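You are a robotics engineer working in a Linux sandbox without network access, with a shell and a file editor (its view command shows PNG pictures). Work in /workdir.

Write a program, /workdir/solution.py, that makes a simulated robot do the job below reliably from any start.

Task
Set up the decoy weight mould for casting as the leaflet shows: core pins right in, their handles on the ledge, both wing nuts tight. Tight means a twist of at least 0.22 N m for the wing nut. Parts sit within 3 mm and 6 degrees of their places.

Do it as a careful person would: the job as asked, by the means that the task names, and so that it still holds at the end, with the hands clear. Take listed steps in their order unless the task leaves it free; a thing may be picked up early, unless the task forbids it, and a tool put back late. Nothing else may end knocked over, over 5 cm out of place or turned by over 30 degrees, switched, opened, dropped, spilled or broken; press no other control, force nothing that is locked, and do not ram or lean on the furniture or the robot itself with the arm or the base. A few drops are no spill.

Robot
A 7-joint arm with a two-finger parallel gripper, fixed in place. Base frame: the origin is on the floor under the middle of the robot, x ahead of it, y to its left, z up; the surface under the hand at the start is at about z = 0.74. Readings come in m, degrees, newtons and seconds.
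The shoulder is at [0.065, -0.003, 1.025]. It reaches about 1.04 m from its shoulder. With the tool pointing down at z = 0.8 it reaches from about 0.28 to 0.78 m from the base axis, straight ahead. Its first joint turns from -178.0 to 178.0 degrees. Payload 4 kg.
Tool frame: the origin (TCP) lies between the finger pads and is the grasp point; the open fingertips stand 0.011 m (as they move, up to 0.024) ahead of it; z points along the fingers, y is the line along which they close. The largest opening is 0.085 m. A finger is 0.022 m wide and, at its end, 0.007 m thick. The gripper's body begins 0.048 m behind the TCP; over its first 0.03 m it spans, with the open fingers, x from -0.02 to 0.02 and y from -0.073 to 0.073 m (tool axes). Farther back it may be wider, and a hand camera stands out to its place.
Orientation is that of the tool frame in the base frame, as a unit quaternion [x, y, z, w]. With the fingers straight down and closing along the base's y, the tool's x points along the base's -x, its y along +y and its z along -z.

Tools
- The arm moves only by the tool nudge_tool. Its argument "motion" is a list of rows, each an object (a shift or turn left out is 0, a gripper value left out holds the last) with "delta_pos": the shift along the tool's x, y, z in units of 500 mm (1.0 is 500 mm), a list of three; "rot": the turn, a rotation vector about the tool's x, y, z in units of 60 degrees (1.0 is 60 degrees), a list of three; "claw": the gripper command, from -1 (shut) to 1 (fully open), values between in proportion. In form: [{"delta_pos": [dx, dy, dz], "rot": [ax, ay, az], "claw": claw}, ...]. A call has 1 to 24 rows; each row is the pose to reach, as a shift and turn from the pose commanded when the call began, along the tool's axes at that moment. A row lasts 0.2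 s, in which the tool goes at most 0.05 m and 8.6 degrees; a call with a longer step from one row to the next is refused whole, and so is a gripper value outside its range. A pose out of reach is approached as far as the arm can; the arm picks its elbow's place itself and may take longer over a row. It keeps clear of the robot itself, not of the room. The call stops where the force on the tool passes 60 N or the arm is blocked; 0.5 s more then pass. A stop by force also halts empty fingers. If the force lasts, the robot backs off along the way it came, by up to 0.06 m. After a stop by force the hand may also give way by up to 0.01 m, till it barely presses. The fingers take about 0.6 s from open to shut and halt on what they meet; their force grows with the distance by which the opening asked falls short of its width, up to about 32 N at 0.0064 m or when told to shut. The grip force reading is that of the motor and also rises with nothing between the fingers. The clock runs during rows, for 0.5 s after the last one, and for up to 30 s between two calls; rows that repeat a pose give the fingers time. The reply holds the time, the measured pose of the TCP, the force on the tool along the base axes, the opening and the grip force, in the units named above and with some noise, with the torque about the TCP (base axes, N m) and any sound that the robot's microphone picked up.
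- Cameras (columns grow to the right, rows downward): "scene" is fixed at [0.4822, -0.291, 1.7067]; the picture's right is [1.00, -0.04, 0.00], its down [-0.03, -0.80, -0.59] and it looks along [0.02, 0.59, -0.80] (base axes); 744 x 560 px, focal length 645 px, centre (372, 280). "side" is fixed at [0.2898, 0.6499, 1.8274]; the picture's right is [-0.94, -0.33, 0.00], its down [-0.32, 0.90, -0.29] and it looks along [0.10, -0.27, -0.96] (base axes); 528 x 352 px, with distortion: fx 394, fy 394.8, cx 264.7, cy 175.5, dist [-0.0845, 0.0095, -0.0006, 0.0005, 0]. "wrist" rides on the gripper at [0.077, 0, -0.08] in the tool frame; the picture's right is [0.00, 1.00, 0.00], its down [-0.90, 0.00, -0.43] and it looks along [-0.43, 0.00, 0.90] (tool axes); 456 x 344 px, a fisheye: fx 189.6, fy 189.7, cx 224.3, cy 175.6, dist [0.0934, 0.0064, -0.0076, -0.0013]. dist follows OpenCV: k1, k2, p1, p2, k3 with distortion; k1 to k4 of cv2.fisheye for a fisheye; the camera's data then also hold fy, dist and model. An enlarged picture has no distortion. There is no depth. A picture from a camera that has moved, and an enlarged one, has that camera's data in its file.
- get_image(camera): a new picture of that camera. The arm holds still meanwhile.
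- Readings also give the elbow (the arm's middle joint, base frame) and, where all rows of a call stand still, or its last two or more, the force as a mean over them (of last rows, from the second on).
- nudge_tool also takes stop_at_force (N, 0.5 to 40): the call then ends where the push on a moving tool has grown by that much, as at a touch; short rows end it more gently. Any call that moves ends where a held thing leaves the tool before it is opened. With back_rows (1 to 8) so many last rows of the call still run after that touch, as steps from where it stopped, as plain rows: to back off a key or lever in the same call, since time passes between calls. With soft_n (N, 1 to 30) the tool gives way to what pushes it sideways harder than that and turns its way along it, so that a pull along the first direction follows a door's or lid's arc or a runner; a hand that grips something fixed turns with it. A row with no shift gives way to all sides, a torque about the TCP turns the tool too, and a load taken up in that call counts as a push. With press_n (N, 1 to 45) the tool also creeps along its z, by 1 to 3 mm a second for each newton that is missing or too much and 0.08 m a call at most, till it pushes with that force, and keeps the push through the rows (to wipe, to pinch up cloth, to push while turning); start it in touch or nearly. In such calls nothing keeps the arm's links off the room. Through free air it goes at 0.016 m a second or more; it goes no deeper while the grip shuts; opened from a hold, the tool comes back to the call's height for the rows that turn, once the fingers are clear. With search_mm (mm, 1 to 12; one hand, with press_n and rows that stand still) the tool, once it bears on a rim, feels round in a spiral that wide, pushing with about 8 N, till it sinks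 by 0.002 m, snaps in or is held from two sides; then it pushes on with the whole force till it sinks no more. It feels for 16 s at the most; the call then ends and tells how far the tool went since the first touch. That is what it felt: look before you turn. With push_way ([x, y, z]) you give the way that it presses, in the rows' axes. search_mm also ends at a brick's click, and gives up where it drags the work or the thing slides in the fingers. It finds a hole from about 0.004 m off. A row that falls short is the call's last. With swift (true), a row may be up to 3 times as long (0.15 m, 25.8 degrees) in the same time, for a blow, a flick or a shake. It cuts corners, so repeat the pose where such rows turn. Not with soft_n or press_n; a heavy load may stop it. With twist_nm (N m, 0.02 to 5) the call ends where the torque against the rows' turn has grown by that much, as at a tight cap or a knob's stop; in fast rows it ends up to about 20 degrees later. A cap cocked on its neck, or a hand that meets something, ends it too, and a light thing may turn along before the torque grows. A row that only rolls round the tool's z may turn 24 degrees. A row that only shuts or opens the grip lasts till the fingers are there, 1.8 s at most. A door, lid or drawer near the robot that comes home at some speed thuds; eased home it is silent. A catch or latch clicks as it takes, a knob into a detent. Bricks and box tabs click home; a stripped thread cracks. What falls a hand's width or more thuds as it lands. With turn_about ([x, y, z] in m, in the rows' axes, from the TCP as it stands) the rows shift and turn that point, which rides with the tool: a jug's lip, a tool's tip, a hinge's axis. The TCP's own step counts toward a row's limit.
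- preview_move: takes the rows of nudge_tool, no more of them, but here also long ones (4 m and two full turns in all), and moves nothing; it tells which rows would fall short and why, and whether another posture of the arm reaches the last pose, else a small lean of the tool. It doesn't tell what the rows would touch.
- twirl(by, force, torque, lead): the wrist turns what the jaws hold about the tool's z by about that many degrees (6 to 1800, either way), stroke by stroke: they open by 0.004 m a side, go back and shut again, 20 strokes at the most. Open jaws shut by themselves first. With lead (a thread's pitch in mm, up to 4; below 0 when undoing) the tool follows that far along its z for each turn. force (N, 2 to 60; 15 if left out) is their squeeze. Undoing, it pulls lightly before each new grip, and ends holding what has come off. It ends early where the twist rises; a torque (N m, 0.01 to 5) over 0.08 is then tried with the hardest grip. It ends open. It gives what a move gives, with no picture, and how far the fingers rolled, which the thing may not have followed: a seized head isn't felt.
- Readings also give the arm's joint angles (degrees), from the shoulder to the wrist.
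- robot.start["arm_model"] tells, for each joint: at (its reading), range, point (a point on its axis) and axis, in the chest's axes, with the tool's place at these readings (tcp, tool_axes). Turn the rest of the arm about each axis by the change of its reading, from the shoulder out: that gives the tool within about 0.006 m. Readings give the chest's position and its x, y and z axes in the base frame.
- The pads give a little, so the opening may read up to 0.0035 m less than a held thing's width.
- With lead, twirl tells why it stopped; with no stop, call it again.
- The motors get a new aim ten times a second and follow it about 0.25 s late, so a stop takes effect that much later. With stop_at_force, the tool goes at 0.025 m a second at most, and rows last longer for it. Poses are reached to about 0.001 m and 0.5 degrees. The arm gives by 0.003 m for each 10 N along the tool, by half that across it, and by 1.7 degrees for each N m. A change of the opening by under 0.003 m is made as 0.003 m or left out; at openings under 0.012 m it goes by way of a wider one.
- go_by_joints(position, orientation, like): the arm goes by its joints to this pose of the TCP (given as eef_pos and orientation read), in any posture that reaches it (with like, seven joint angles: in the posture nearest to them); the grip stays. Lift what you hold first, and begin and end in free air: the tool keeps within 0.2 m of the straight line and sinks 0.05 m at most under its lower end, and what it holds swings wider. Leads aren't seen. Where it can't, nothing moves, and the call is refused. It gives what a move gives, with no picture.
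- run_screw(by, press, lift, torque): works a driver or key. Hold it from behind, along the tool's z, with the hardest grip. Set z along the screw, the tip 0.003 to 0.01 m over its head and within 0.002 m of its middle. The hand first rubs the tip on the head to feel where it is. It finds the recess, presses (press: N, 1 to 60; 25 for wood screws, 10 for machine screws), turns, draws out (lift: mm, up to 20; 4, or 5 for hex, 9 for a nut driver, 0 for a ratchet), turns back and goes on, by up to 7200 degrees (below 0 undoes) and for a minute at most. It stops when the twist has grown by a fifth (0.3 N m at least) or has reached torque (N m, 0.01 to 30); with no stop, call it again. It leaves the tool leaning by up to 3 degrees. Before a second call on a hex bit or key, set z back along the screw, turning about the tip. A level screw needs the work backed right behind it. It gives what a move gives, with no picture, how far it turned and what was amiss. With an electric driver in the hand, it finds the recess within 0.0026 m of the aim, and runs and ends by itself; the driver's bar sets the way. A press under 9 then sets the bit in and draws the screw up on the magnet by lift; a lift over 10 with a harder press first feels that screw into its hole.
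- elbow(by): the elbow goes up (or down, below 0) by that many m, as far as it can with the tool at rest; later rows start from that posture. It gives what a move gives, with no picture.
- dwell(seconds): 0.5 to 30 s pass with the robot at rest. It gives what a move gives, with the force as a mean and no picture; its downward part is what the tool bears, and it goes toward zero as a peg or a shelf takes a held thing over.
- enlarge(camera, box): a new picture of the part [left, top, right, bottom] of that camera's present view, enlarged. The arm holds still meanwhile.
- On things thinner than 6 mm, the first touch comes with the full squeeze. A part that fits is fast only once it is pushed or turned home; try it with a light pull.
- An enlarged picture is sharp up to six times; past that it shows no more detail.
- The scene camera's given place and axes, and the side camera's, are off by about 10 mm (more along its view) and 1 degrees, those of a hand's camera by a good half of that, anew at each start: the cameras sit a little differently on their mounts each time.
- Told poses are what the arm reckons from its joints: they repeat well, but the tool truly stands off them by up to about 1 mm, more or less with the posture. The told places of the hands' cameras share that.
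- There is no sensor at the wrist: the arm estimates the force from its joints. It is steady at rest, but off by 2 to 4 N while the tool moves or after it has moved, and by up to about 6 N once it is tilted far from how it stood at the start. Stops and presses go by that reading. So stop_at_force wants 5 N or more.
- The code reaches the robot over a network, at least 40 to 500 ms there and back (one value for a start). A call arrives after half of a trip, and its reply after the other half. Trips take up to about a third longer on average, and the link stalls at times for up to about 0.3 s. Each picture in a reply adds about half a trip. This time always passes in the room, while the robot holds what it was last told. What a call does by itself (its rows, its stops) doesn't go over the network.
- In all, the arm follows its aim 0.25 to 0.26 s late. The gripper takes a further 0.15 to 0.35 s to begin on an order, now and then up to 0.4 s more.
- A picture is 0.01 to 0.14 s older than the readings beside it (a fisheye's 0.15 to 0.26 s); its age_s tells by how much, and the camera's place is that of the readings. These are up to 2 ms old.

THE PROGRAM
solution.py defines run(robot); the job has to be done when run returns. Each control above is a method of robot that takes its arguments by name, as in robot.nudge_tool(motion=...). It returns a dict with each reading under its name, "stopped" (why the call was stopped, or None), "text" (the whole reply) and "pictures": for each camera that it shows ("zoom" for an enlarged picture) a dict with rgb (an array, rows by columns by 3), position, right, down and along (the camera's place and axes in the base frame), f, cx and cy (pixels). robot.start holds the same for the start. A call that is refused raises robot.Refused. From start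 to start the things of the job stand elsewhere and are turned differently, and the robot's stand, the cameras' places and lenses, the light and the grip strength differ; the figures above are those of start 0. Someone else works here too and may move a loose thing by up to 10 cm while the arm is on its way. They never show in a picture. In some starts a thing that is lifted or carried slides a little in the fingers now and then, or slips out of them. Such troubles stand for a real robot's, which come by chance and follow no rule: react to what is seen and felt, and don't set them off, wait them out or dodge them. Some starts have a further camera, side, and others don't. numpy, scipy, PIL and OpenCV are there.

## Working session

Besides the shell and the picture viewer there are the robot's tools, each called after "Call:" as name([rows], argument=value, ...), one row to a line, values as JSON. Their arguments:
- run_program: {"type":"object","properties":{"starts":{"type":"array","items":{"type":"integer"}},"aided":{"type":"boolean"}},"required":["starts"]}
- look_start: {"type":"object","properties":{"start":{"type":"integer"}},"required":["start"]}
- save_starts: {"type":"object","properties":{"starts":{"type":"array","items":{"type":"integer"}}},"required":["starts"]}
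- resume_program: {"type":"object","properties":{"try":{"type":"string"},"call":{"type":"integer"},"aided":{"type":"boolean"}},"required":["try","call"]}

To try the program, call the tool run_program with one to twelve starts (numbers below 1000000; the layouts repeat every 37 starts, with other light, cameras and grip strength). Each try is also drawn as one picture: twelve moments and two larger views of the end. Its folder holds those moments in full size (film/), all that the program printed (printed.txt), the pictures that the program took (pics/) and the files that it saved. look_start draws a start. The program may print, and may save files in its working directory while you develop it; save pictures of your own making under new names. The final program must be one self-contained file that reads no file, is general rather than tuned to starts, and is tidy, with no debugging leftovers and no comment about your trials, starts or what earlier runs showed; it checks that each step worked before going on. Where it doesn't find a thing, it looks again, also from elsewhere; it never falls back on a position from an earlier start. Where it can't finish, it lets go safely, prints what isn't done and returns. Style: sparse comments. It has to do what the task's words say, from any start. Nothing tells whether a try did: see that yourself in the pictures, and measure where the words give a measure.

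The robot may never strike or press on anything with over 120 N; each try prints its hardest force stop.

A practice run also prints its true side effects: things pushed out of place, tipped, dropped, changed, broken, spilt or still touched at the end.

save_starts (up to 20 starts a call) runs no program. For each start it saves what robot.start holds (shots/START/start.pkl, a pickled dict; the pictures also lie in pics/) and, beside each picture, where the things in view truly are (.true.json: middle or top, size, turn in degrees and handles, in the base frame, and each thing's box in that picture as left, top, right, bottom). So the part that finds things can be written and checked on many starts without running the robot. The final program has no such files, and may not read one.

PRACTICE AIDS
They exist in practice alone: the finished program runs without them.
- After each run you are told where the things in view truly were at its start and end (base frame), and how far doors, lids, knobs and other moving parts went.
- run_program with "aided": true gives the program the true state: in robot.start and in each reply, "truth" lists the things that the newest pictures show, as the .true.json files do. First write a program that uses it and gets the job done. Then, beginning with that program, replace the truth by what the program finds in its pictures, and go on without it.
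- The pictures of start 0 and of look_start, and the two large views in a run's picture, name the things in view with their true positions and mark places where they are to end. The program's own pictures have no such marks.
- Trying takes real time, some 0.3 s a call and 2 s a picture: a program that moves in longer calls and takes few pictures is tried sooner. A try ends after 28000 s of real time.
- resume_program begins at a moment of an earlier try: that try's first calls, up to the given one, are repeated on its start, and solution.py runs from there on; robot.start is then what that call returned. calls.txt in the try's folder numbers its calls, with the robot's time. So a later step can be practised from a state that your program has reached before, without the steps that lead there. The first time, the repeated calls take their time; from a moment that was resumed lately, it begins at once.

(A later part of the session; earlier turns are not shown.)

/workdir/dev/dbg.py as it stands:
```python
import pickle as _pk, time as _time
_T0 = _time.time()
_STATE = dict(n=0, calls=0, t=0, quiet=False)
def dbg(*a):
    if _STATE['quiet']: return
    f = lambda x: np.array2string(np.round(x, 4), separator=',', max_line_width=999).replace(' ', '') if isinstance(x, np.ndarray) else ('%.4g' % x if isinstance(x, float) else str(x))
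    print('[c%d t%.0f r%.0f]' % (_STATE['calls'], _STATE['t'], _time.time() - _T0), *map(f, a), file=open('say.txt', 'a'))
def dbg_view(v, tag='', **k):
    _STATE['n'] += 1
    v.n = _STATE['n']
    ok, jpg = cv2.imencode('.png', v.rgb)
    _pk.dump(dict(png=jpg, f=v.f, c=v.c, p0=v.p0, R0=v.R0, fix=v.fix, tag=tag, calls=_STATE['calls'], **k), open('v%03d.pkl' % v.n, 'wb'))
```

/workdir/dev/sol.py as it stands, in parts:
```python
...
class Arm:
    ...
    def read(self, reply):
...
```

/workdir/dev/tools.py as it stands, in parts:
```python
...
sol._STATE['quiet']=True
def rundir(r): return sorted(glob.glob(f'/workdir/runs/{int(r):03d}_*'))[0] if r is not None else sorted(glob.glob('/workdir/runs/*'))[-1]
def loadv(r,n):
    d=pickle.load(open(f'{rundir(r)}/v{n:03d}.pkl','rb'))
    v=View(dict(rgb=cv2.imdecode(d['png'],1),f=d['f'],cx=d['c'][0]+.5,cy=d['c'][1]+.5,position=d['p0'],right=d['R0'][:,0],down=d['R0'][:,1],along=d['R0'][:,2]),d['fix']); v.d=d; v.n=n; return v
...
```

View /workdir/m1.png

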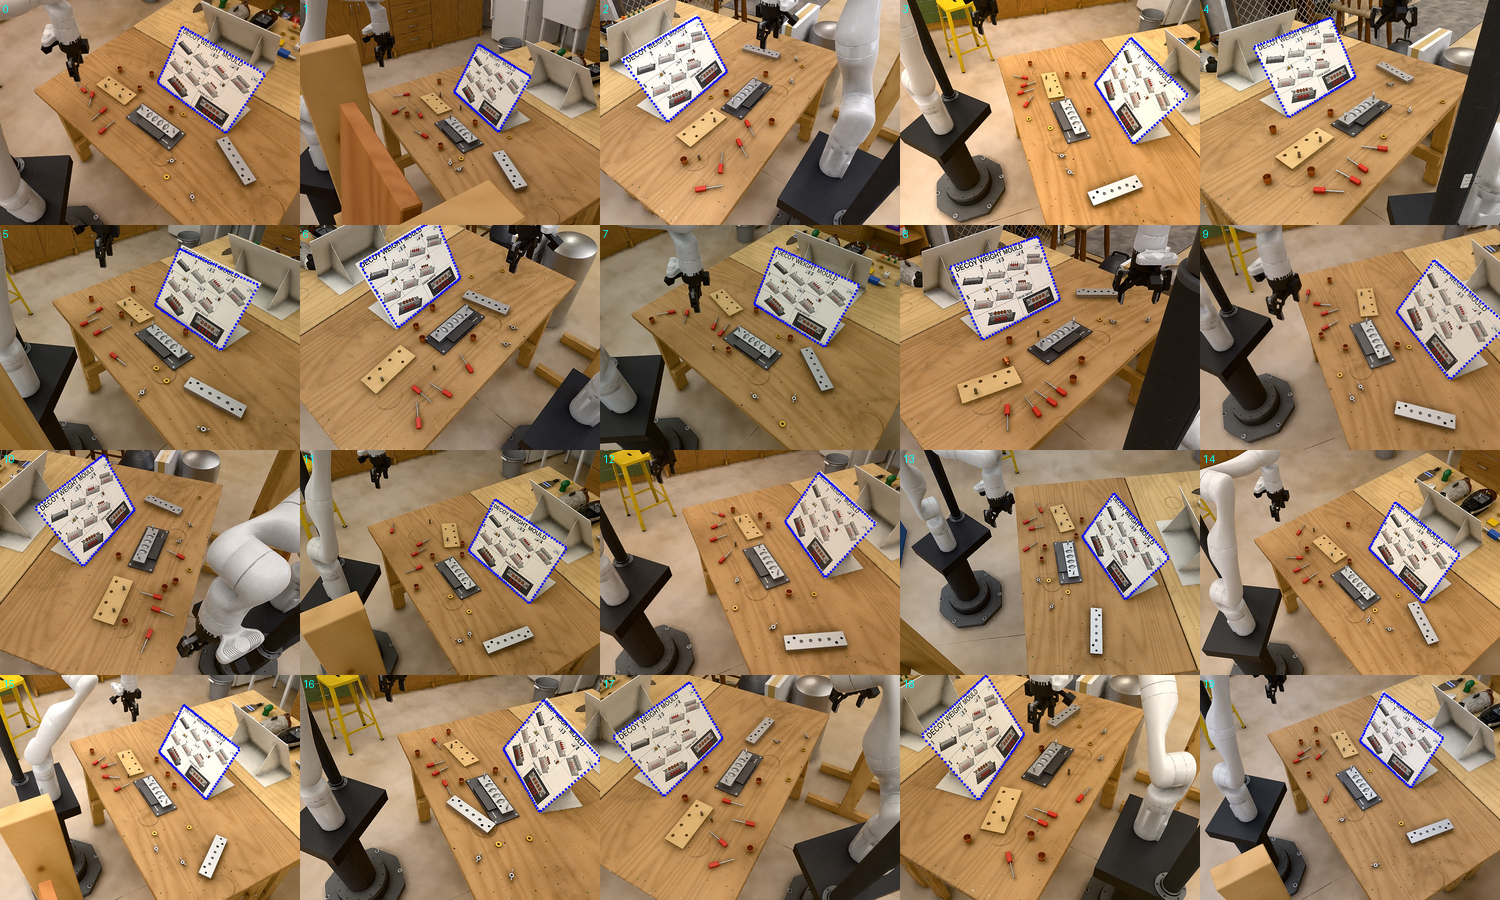

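Call:
run_program(starts=[8,9], aided=true)

```text
start 8: the program ran to its end; ended at 100 s after 55 calls; force stops 0; side effects: none; picture: runs/006_start8/film.png
truly, at the start (base frame, m): guide pin middle [0.369, 0.521, 0.76], turned -65.0 degrees; guide pin middle [0.662, 0.328, 0.756], turned -177.0 degrees; core pin middle [0.279, 0.412, 0.748], turned 97.0 degrees; pouring cup middle [0.506, 0.168, 0.755], turned -47.0 degrees; core pin middle [0.32, 0.339, 0.748], turned -56.0 degrees; pouring cup middle [0.511, 0.437, 0.751], turned -63.0 degrees; core pin middle [0.352, 0.298, 0.748], turned -42.0 degrees; pouring cup middle [0.417, 0.205, 0.755], turned 119.0 degrees; core pin middle [0.392, 0.266, 0.748], turned -42.0 degrees; pouring cup middle [0.621, 0.438, 0.755], turned -161.0 degrees; mould top middle [0.964, 0.046, 0.751], turned -91.0 degrees; brass collar middle [0.764, 0.066, 0.744], turned 146.0 degrees; brass collar middle [0.761, 0.293, 0.744], turned 22.0 degrees; wing nut middle [0.742, 0.014, 0.75], turned -120.0 degrees; wing nut middle [0.751, -0.136, 0.75], turned -52.0 degrees
truly, at the end (base frame, m): guide pin middle [0.369, 0.521, 0.76], turned -65.0 degrees; guide pin middle [0.662, 0.328, 0.756], turned -177.0 degrees; core pin middle [0.279, 0.412, 0.748], turned 97.0 degrees; pouring cup middle [0.506, 0.168, 0.755], turned -47.0 degrees; core pin middle [0.32, 0.339, 0.748], turned -56.0 degrees; pouring cup middle [0.511, 0.437, 0.751], turned -63.0 degrees; core pin middle [0.352, 0.298, 0.748], turned -42.0 degrees; pouring cup middle [0.417, 0.205, 0.755], turned 119.0 degrees; core pin middle [0.392, 0.266, 0.748], turned -42.0 degrees; pouring cup middle [0.621, 0.438, 0.755], turned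 -161.0 degrees; mould top middle [0.964, 0.046, 0.751], turned -91.0 degrees; brass collar middle [0.764, 0.066, 0.744], turned 146.0 degrees; brass collar middle [0.761, 0.293, 0.744], turned 22.0 degrees; wing nut middle [0.742, 0.014, 0.75], turned -120.0 degrees; wing nut middle [0.751, -0.136, 0.75], turned -52.0 degrees; decoy weight mould leaflet middle [0.855, 0.451, 0.873], turned -49.0 degrees

start 9: the program ran to its end; ended at 87 s after 54 calls; force stops 0; side effects: none; picture: runs/006_start9/film.png
truly, at the start (base frame, m): guide pin middle [0.509, 0.533, 0.76], turned -60.0 degrees; guide pin middle [0.559, 0.446, 0.76], turned -60.0 degrees; core pin middle [0.252, 0.419, 0.748], turned -160.0 degrees; pouring cup middle [0.453, 0.207, 0.755], turned 112.0 degrees; core pin middle [0.354, 0.394, 0.748], turned -73.0 degrees; pouring cup middle [0.306, 0.568, 0.755], turned 30.0 degrees; core pin middle [0.413, 0.364, 0.748], turned -41.0 degrees; pouring cup middle [0.78, 0.292, 0.755], turned -141.0 degrees; core pin middle [0.455, 0.287, 0.748], turned -28.0 degrees; pouring cup middle [0.582, 0.19, 0.755], turned 79.0 degrees; mould top middle [0.97, 0.034, 0.751], turned -171.0 degrees; brass collar middle [0.829, 0.313, 0.744], turned -13.0 degrees; brass collar middle [0.616, 0.063, 0.744], turned -103.0 degrees; wing nut middle [0.704, -0.011, 0.75], turned 144.0 degrees; wing nut middle [0.714, 0.047, 0.75], turned -32.0 degrees
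truly, at the end (base frame, m): guide pin middle [0.509, 0.533, 0.76], turned -60.0 degrees; guide pin middle [0.559, 0.446, 0.76], turned -60.0 degrees; core pin middle [0.252, 0.419, 0.748], turned -160.0 degrees; pouring cup middle [0.453, 0.207, 0.755], turned 112.0 degrees; core pin middle [0.354, 0.394, 0.748], turned -73.0 degrees; pouring cup middle [0.306, 0.568, 0.755], turned 30.0 degrees; core pin middle [0.413, 0.364, 0.748], turned -41.0 degrees; pouring cup middle [0.78, 0.292, 0.755], turned -141.0 degrees; core pin middle [0.455, 0.287, 0.748], turned -28.0 degrees; pouring cup middle [0.582, 0.19, 0.755], turned 79.0 degrees; mould top middle [0.97, 0.034, 0.751], turned -171.0 degrees; brass collar middle [0.829, 0.313, 0.744], turned -13.0 degrees; brass collar middle [0.616, 0.063, 0.744], turned -103.0 degrees; wing nut middle [0.704, -0.011, 0.75], turned 144.0 degrees; wing nut middle [0.714, 0.047, 0.75], turned -32.0 degrees; decoy weight mould leaflet middle [0.933, 0.434, 0.873], turned -43.0 degrees
```

```bash
cd /workdir; ls runs; python3 - <<'E'
s=open('/workdir/dev/tools.py').read()
s=s.replace("""def rundir(r): return sorted(glob.glob(f'/workdir/runs/{int(r):03d}_*'))[0] if r is not None else sorted(glob.glob('/workdir/runs/*'))[-1]""",
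"""def rundir(r):
    if r is None: return sorted(glob.glob('/workdir/runs/*'))[-1]
    a=str(r).split(':'); return sorted(glob.glob(f'/workdir/runs/{int(a[0]):03d}_start'+(a[1] if len(a)>1 else '*')))[0]""")
open('/workdir/dev/tools.py','w').write(s)
E
for s in 8 9; do grep -v "rows\|travel" runs/006_start$s/say.txt; tail -1 runs/006_start$s/say.txt; done; grep rows runs/006_start8/say.txt | sed 's/.* q //' | tr '\n' ' '; grep travel runs/006_start9/say.txt | cut -d' ' -f6- | tr '\n' ';'; python3 dev/tools.py 6:8 6 1-26
```

```text
001_start0
003_start0
004_start0
005_start0
006_start8
006_start9
[c2 t7 r6] base 0.5693 [0.61,0.235,0.766]
[c2 t7 r6] leaflet 0.71353316 [0.0129,0.205,-0.026] -4.887
[c4 t12 r9] base view 0.617 0.8779 [0.6417,0.2446,0.7606]
[c6 t16 r12] base view 0.5637 0.8511 [0.6392,0.248,0.7599]
[c8 t23 r16] base view 0.5619 0.8893 [0.6448,0.2464,0.7602]
[c10 t27 r19] base view 0.5604 0.271 [0.6404,0.2499,0.7685]
[c10 t27 r19] first fix [-3.1576,-0.8181,-5.6595,-7.0157,7.0956,-11.7632,-2.73,1.3004,-0.8069,-0.0202,0.3334,13.6173]
[c13 t31 r22] fix 0.9432 [-3.1476,-0.1548,-6.1921,-5.1742,4.1431,-1.8678,-2.673,1.2544,-0.2525,-0.2177,-0.1865,4.5474]
[c54 t100 r73] rows 23  to [0.8909,0.0423,0.8129] err [-0.2,-0.9,0.3] [-0.1,-0.1,-0.] F [0.66,1.3,1.11] T [-0.04,0.23,-0.08] w 0.0847 q [-2,30,54,0]  
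[c2 t8 r6] base 0.561 [0.705,0.285,0.766]
[c2 t8 r6] leaflet 0.71969414 [0.0565,0.1992,-0.026] 4.642
[c4 t13 r9] base view 0.5569 0.8682 [0.6776,0.2852,0.7569]
[c6 t16 r12] base view 0.5103 0.9029 [0.6798,0.2858,0.7568]
[c8 t22 r15] base view 0.5009 0.9122 [0.678,0.2821,0.7569]
[c10 t26 r18] base view 0.4787 0.2113 [0.6703,0.2965,0.7673]
[c10 t26 r18] first fix [0.7128,1.5431,-7.8846,-3.5677,5.5441,-3.6944,1.229,1.7146,-1.2005,0.0412,0.1217,6.0986]
[c13 t29 r20] fix 0.8977 [0.7879,2.1043,-8.232,-1.9712,5.5512,-5.3051,1.2341,1.7046,-0.7703,0.1749,-0.0146,7.5778]
[c53 t87 r64] rows 2  to [0.8969,0.0313,0.8129] err [-0.1,-0.4,-0.9] [-0.1,0.1,-0.1] F [0.3,1.,0.2] T [0.01,0.16,-0.05] w 0.0848 q [0,27,56,0]  
[-3,69,69,-2]   [16,58,72,-76]   [-20,58,71,74]   [-2,69,63,-1]   [-1,88,56,-1]   [-1,88,56,-1]   [-1,89,64,0]   [-12,100,60,-4]   [-21,91,64,-10]   [-15,33,91,-4]   [-12,47,83,-4]   [-8,27,94,-2]   [-6,33,77,-2]   [-5,54,80,-2]   [-2,27,81,0]   [-3,51,42,-2]   [-7,22,76,-2]   [-9,41,58,-3]   [-11,77,58,-7]   [-4,54,70,-2]   [1,56,68,0]   [3,48,73,2]   [0,47,73,0]   [-4,106,42,-3]   [-9,71,60,-6]   [-14,108,41,-10]   [-2,30,54,0]   0.112 rise 0 bow 0;0.07462 rise 0 bow 0;0.06231 rise 0 bow 0;0.05114 rise 0 bow 0;0.0576 rise 0 bow 0;0.1227 rise 0 bow 0;0.195 rise 0 bow 0;0.2032 rise 0 bow 0;0.1997 rise 0 bow 0;0.1628 rise 0 bow 0;0.14 rise 0 bow 0;0.1253 rise 0 bow 0;0.1306 rise 0 bow 0;0.1861 rise 0 bow 0;0.1599 rise 0 bow 0;0.07414 rise 0 bow 0;0.08153 rise 0 bow 0;0.09677 rise 0 bow 0;0.06673 rise 0 bow 0;0.03554 rise 0 bow 0;0.0859 rise 0 bow 0;0.01465 rise 0 bow 0;0.01395 rise 0 bow 0;0.08477 rise 0 bow 0;0.01828 rise 0.04 bow 0;
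```

View /workdir/m1.png

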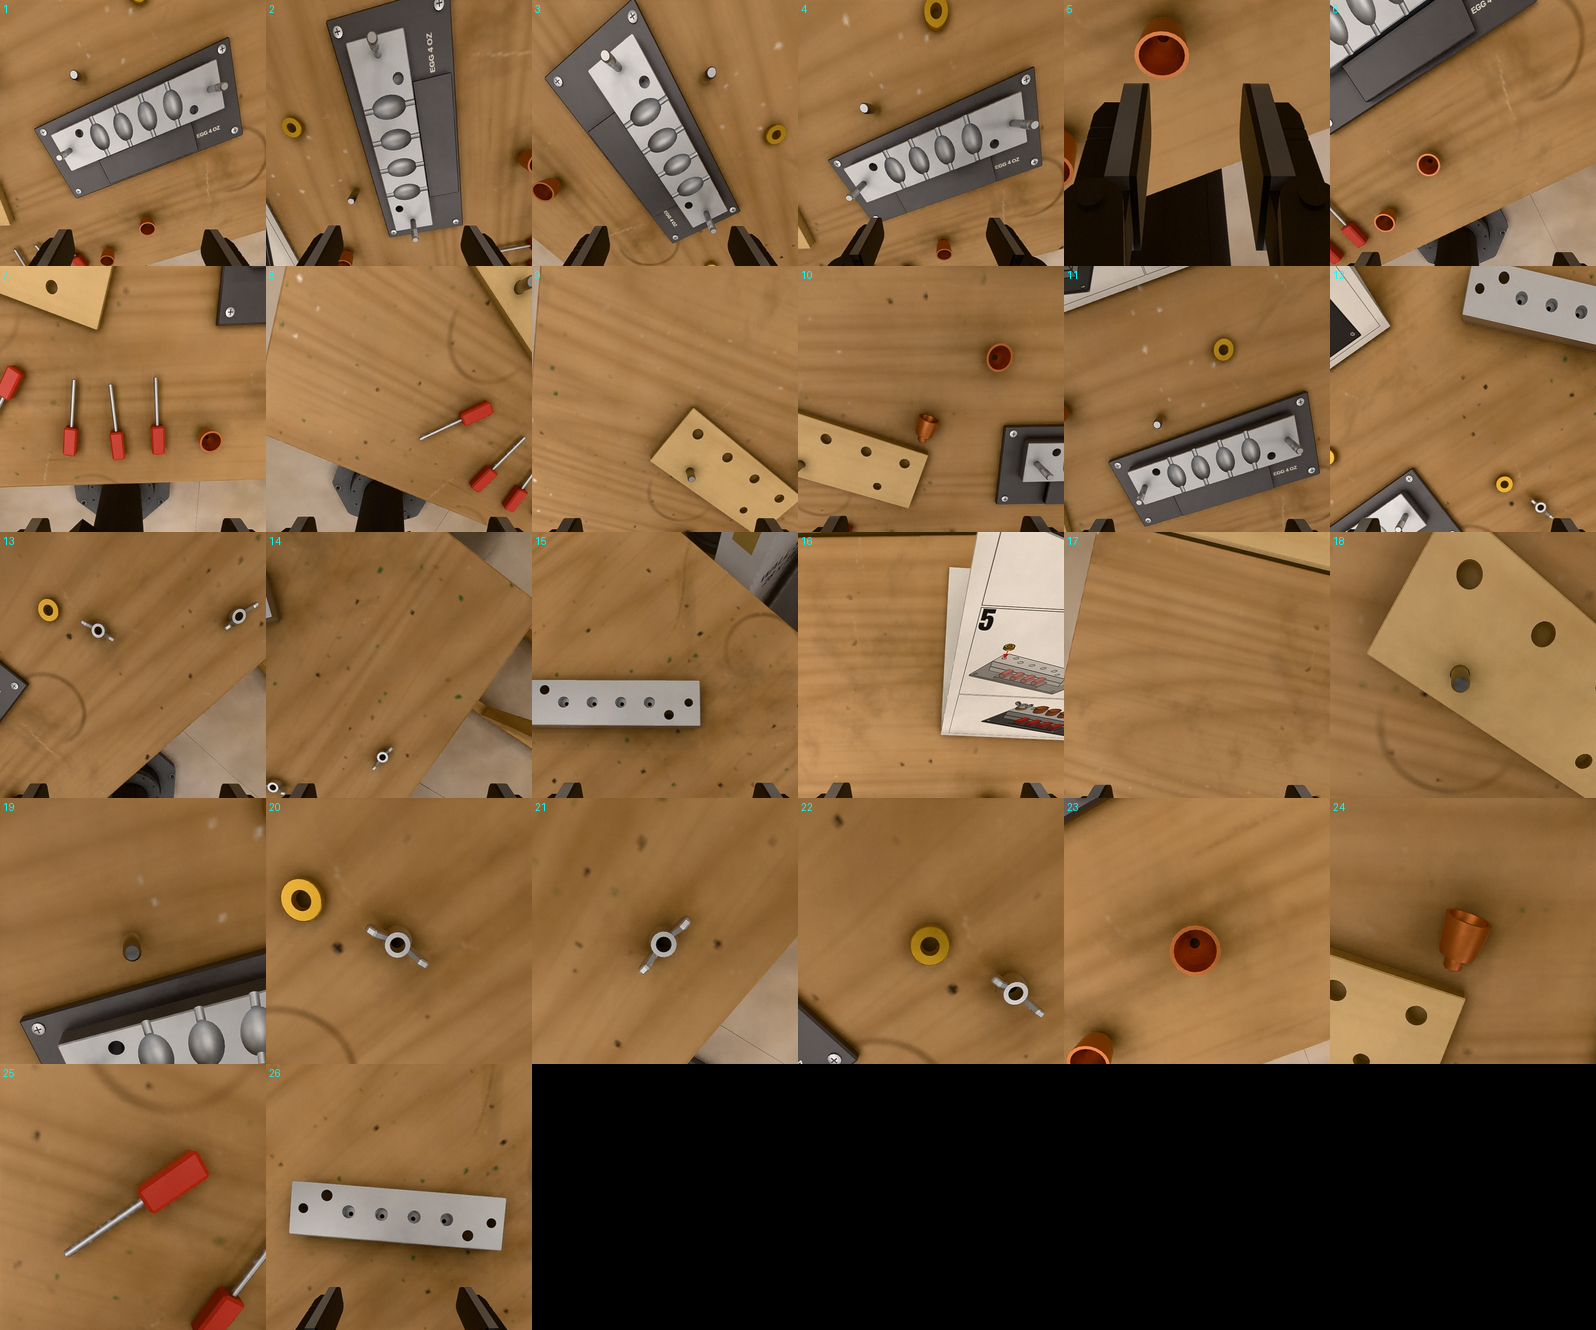

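```bash
cd /workdir; ls; cat build.py; wc -l src/*.py
```

```text
base0.py
build.py
dev
m1.png
m2.png
mont.py
pics
runs
shots
solution.py
src
start0
import sys,glob,re
mode=sys.argv[1] if len(sys.argv)>1 else 'dbg'
s='\n\n'.join(open(f).read().strip('\n')+'\n' for f in sorted(glob.glob('/workdir/src/*.py')))
if mode=='final':
    s=''.join(l for l in s.splitlines(True) if '#DBG' not in l)
else:
    s+='\n\n'+open('/workdir/dev/dbg.py').read()
    if mode=='exp': s+='\n\n'+open(sys.argv[2]).read()
open('/workdir/solution.py','w').write(s)
open('/workdir/dev/sol.py','w').write(s)
compile(s,'solution.py','exec')
   98 src/a_head.py
  131 src/b_view.py
   89 src/c_base.py
   99 src/d_arm.py
   72 src/e_room.py
  162 src/g_cell.py
  651 total
```

```bash
cd /workdir; cat src/a_head.py src/b_view.py
```

```text
"""Sets up the decoy weight mould: guide pins, core pins, top, collars, wing nuts, pouring cups."""
import itertools

import cv2
import numpy as np
from scipy.optimize import least_squares
from scipy.spatial.transform import Rotation

EX, EY, EZ = np.eye(3)
DEG = np.pi / 180

# Robot, in m. Hand measures are in the tool frame.
SHOULDER = np.array([0.06, 0.0, 1.025])
UPPER_ARM, FOREARM, HAND = 0.4208, 0.3143, 0.3095
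REACH = 0.730
OPEN = 0.085
CAM_AT = np.array([0.077, 0.0, -0.08])
CAM_AXES = Rotation.from_matrix([[0, -0.9027, -0.4304], [1, 0, 0], [0, -0.4304, 0.9027]]).as_matrix()
BENCH = 0.74

# Mould, from the middle of the lower half's face: x along it, y away from the ledge.
FACE = 0.026
PIN_HOLES = np.array([[-0.070, 0.014, 0], [0.070, -0.014, 0]])
STUDS = np.array([[-0.092, 0, 0], [0.092, 0, 0]])
STUD_TOP = 0.038
CAVITIES = np.array([[x, 0, 0] for x in (-0.048, -0.016, 0.016, 0.048)])
TOP_THICK = 0.022


class Trouble(Exception):
    pass


def wrap(angle, period=2 * np.pi):
    return (angle + period / 2) % period - period / 2


def unit(v):
    return v / max(np.linalg.norm(v), 1e-12)


def turn(vector):
    return Rotation.from_rotvec(vector).as_matrix()


def rotvec(R):
    return Rotation.from_matrix(R).as_rotvec()


def heading(angle):
    return np.array([np.cos(angle), np.sin(angle), 0.0])


def bearing(v):
    return np.arctan2(v[1], v[0])


def apart(a, b):
    return np.hypot(a[0] - b[0], a[1] - b[1])


def swing(a, b):
    """The smallest rotation vector that takes direction a to direction b."""
    axis = np.cross(a, b)
    return unit(axis) * np.arctan2(np.linalg.norm(axis), np.dot(a, b))


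class Pose:
    def __init__(self, p, R=None):
        self.p = np.array(p, float)
        self.R = np.eye(3) if R is None else R

    def __call__(self, points):
        return np.asarray(points) @ self.R.T + self.p

    def __mul__(self, other):
        return Pose(self(other.p), self.R @ other.R)

    def inv(self):
        return Pose(-self.p @ self.R, self.R.T)

    def local(self, points):
        return (np.asarray(points) - self.p) @ self.R

    def shifted(self, by):
        return Pose(self.p + by, self.R)

    def nudged(self, x):
        return Pose(self.p + x[:3], turn(x[3:6]) @ self.R)


def flat(p, yaw=0.0):
    return Pose(p, turn(yaw * EZ))


def downward(yaw, lean=(0, 0, 0)):
    """Tool axes with the fingers down and the camera's side towards yaw, then leant."""
    return turn(np.array(lean, float)) @ turn(yaw * EZ) @ np.diag([1.0, -1.0, -1.0])
class View:
    """An undistorted picture; fix corrects the camera's told pose."""

    def __init__(self, picture, fix=None):
        self.rgb = np.ascontiguousarray(picture['rgb'][..., :3], np.uint8)
        self.f = picture['f']
        self.c = np.array([picture['cx'], picture['cy']]) - 0.5
        self.p0 = np.array(picture['position'], float)
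        self.R0 = Rotation.from_matrix(np.array([picture[k] for k in ('right', 'down', 'along')]).T).as_matrix()
        self.tool = Pose(self.p0, self.R0) * Pose(CAM_AT, CAM_AXES).inv()
        self.edges = cv2.GaussianBlur(16 * np.sqrt(self.rgb.astype(np.float32) + 4), (0, 0), 0.8)
        self.correct(np.zeros(6) if fix is None else fix)

    def correct(self, fix):
        self.fix = fix
        self.cam = Pose(self.p0, self.R0) * Pose(fix[:3], turn(fix[3:6]))

    def px(self, points):
        q = self.cam.local(points)
        return q[..., :2] / np.maximum(q[..., 2:], 1e-3) * self.f + self.c

    def ray(self, uv):
        return unit(self.cam.R @ np.append((np.asarray(uv) - self.c) / self.f, 1))

    def hit(self, uv, z):
        d = self.ray(uv)
        return self.cam.p + d * (z - self.cam.p[2]) / min(d[2], -0.05)

    def inside(self, uv, margin=0):
        return ((uv >= margin) & (uv <= np.array(self.rgb.shape[1::-1]) - 1 - margin)).all(-1)

    def sample(self, image, uv):
        uv = np.clip(uv, -9999, 9999).astype(np.float32)
        grid = uv if uv.ndim == 3 else uv[:, None]
        out = cv2.remap(image, grid, None, cv2.INTER_LINEAR, borderMode=cv2.BORDER_REPLICATE)
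        return out if uv.ndim == 3 else out[:, 0]

    def seek(self, uv, normal, span):
        """Offset along each normal to the strongest nearby edge, and its strength."""
        t = np.arange(-span - 1, span + 1.01, 0.5)
        profile = self.sample(self.edges, uv[:, None] + t[None, :, None] * normal[:, None])
        slope = np.linalg.norm(profile[:, 2:] - profile[:, :-2], axis=2)
        t = t[1:-1]
        i = np.argmax((slope * np.exp(-0.5 * (t / span) ** 2))[:, 1:-1], 1) + 1
        a, b, c = (slope[np.arange(len(i)), i + k] for k in (-1, 0, 1))
        offset = t[i] + 0.5 * np.clip(0.5 * (a - c) / np.minimum(a - 2 * b + c, -1e-6), -1, 1)
        return offset, b * (self.inside(uv, 2) & (b >= a) & (b >= c))


class Plan:
    """A view as seen from straight above, true for things at the middle's height."""

    def __init__(self, view, middle, half, step):
        n = int(half / step)
        self.step, self.corner = step, np.array(middle) - [n * step, n * step, 0]
        x, y = np.meshgrid(np.arange(2 * n + 1), np.arange(2 * n + 1))
        self.view, self.uv = view, view.px(self.point(x, y))
        self.seen = view.inside(self.uv)

    def point(self, column, row):
        return self.corner + self.step * np.stack([column, row, 0 * row], -1)

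    def of(self, image):
        return self.view.sample(image, self.uv)


# An outline is an array of rows: a point on an edge, then the edge's direction.
def arc(centre, r, n=32, start=0.0, end=2 * np.pi, ry=None):
    a = start + (np.arange(n) + 0.5) / n * (end - start)
    ry = r if ry is None else ry
    return np.c_[centre + np.c_[r * np.cos(a), ry * np.sin(a), 0 * a], -r * np.sin(a), ry * np.cos(a), 0 * a]


def segment(a, b, n=12):
    a, b = np.array(a, float), np.array(b, float)
    return np.c_[a + np.outer((np.arange(n) + 0.5) / n, b - a), np.tile(b - a, (n, 1))]


def placed(outline, pose):
    return np.c_[pose(outline[:, :3]), outline[:, 3:] @ pose.R.T]


def traced(view, outline):
    uv = view.px(outline[:, :3])
    along = view.px(outline[:, :3] + 1e-3 * outline[:, 3:]) - uv
    along /= np.linalg.norm(along, axis=1, keepdims=True) + 1e-12
    return uv, np.c_[along[:, 1], -along[:, 0]]


def fit_edges(views, outlines, sigma, spans=(8, 6, 4, 3, 2, 2), start=None):
    """Finds x so that outlines(x), one per view, lie on edges. Gives x and the share that does."""
    sigma = np.array(sigma, float)
    x = np.zeros(len(sigma)) if start is None else np.array(start, float)
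    free = np.nonzero(sigma)[0]
    for span in spans:
        traces = [traced(v, o) for v, o in zip(views, outlines(x))]
        found = [v.seek(uv, normal, span) for v, (uv, normal) in zip(views, traces)]
        visible = np.concatenate([v.inside(uv, 2) for v, (uv, _) in zip(views, traces)])
        uv, normal = (np.vstack(a) for a in zip(*traces))
        offset, strength = (np.concatenate(a) for a in zip(*found))
        J = np.zeros((len(uv), len(free)))
        for column, i in enumerate(free):
            moved = np.vstack([v.px(o[:, :3]) for v, o in zip(views, outlines(x + 1e-5 * np.eye(len(x))[i]))])
            J[:, column] = ((moved - uv) * normal).sum(1) * sigma[i] / 1e-5
        trust, rest = np.clip(strength / 4 - 0.75, 0, 1), offset
        for k in range(6):
            w = trust / (1 + (rest / max(0.5, 0.5 * span * 0.7 ** k)) ** 2) ** 2
            step = np.linalg.solve(J.T @ (J * w[:, None]) + np.eye(len(free)),
                                   J.T @ (w * offset) - x[free] / sigma[free])
            rest = offset - J @ step
        x[free] += step * sigma[free]
    outlines(x)
    return x, float((trust * (np.abs(rest) < 1.2)).sum() / max(visible.sum(), 0.3 * len(visible)))


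def fit_pose(views, outline, pose, sigma, spans=(8, 6, 4, 3, 2, 2)):
    """outline(eye) gives a thing's edges, in its own frame, as seen from the point eye."""
    shapes = [outline(pose.local(v.cam.p)) for v in views]
    x, share = fit_edges(views, lambda x: [placed(s, pose.nudged(x)) for s in shapes], sigma, spans)
    return pose.nudged(x), share


def slide(view, outline, span):
    """The shift in pixels, up to span each way, that lays an outline best on edges."""
    uv, normal = traced(view, outline)
    gx, gy = (cv2.Sobel(view.edges, -1, *d, scale=0.125) for d in ((1, 0), (0, 1)))
    votes = np.zeros((2 * span + 1, 2 * span + 1), np.float32)
    for centre, (nx, ny) in zip(uv[view.inside(uv)], normal[view.inside(uv)]):
        a, b = (cv2.getRectSubPix(g[..., 1].copy(), votes.shape, tuple(centre)) for g in (gx, gy))
        votes += np.minimum(np.abs(a * nx + b * ny), 8)
    return np.array(cv2.minMaxLoc(cv2.GaussianBlur(votes, (0, 0), 1.5))[3]) - span
```

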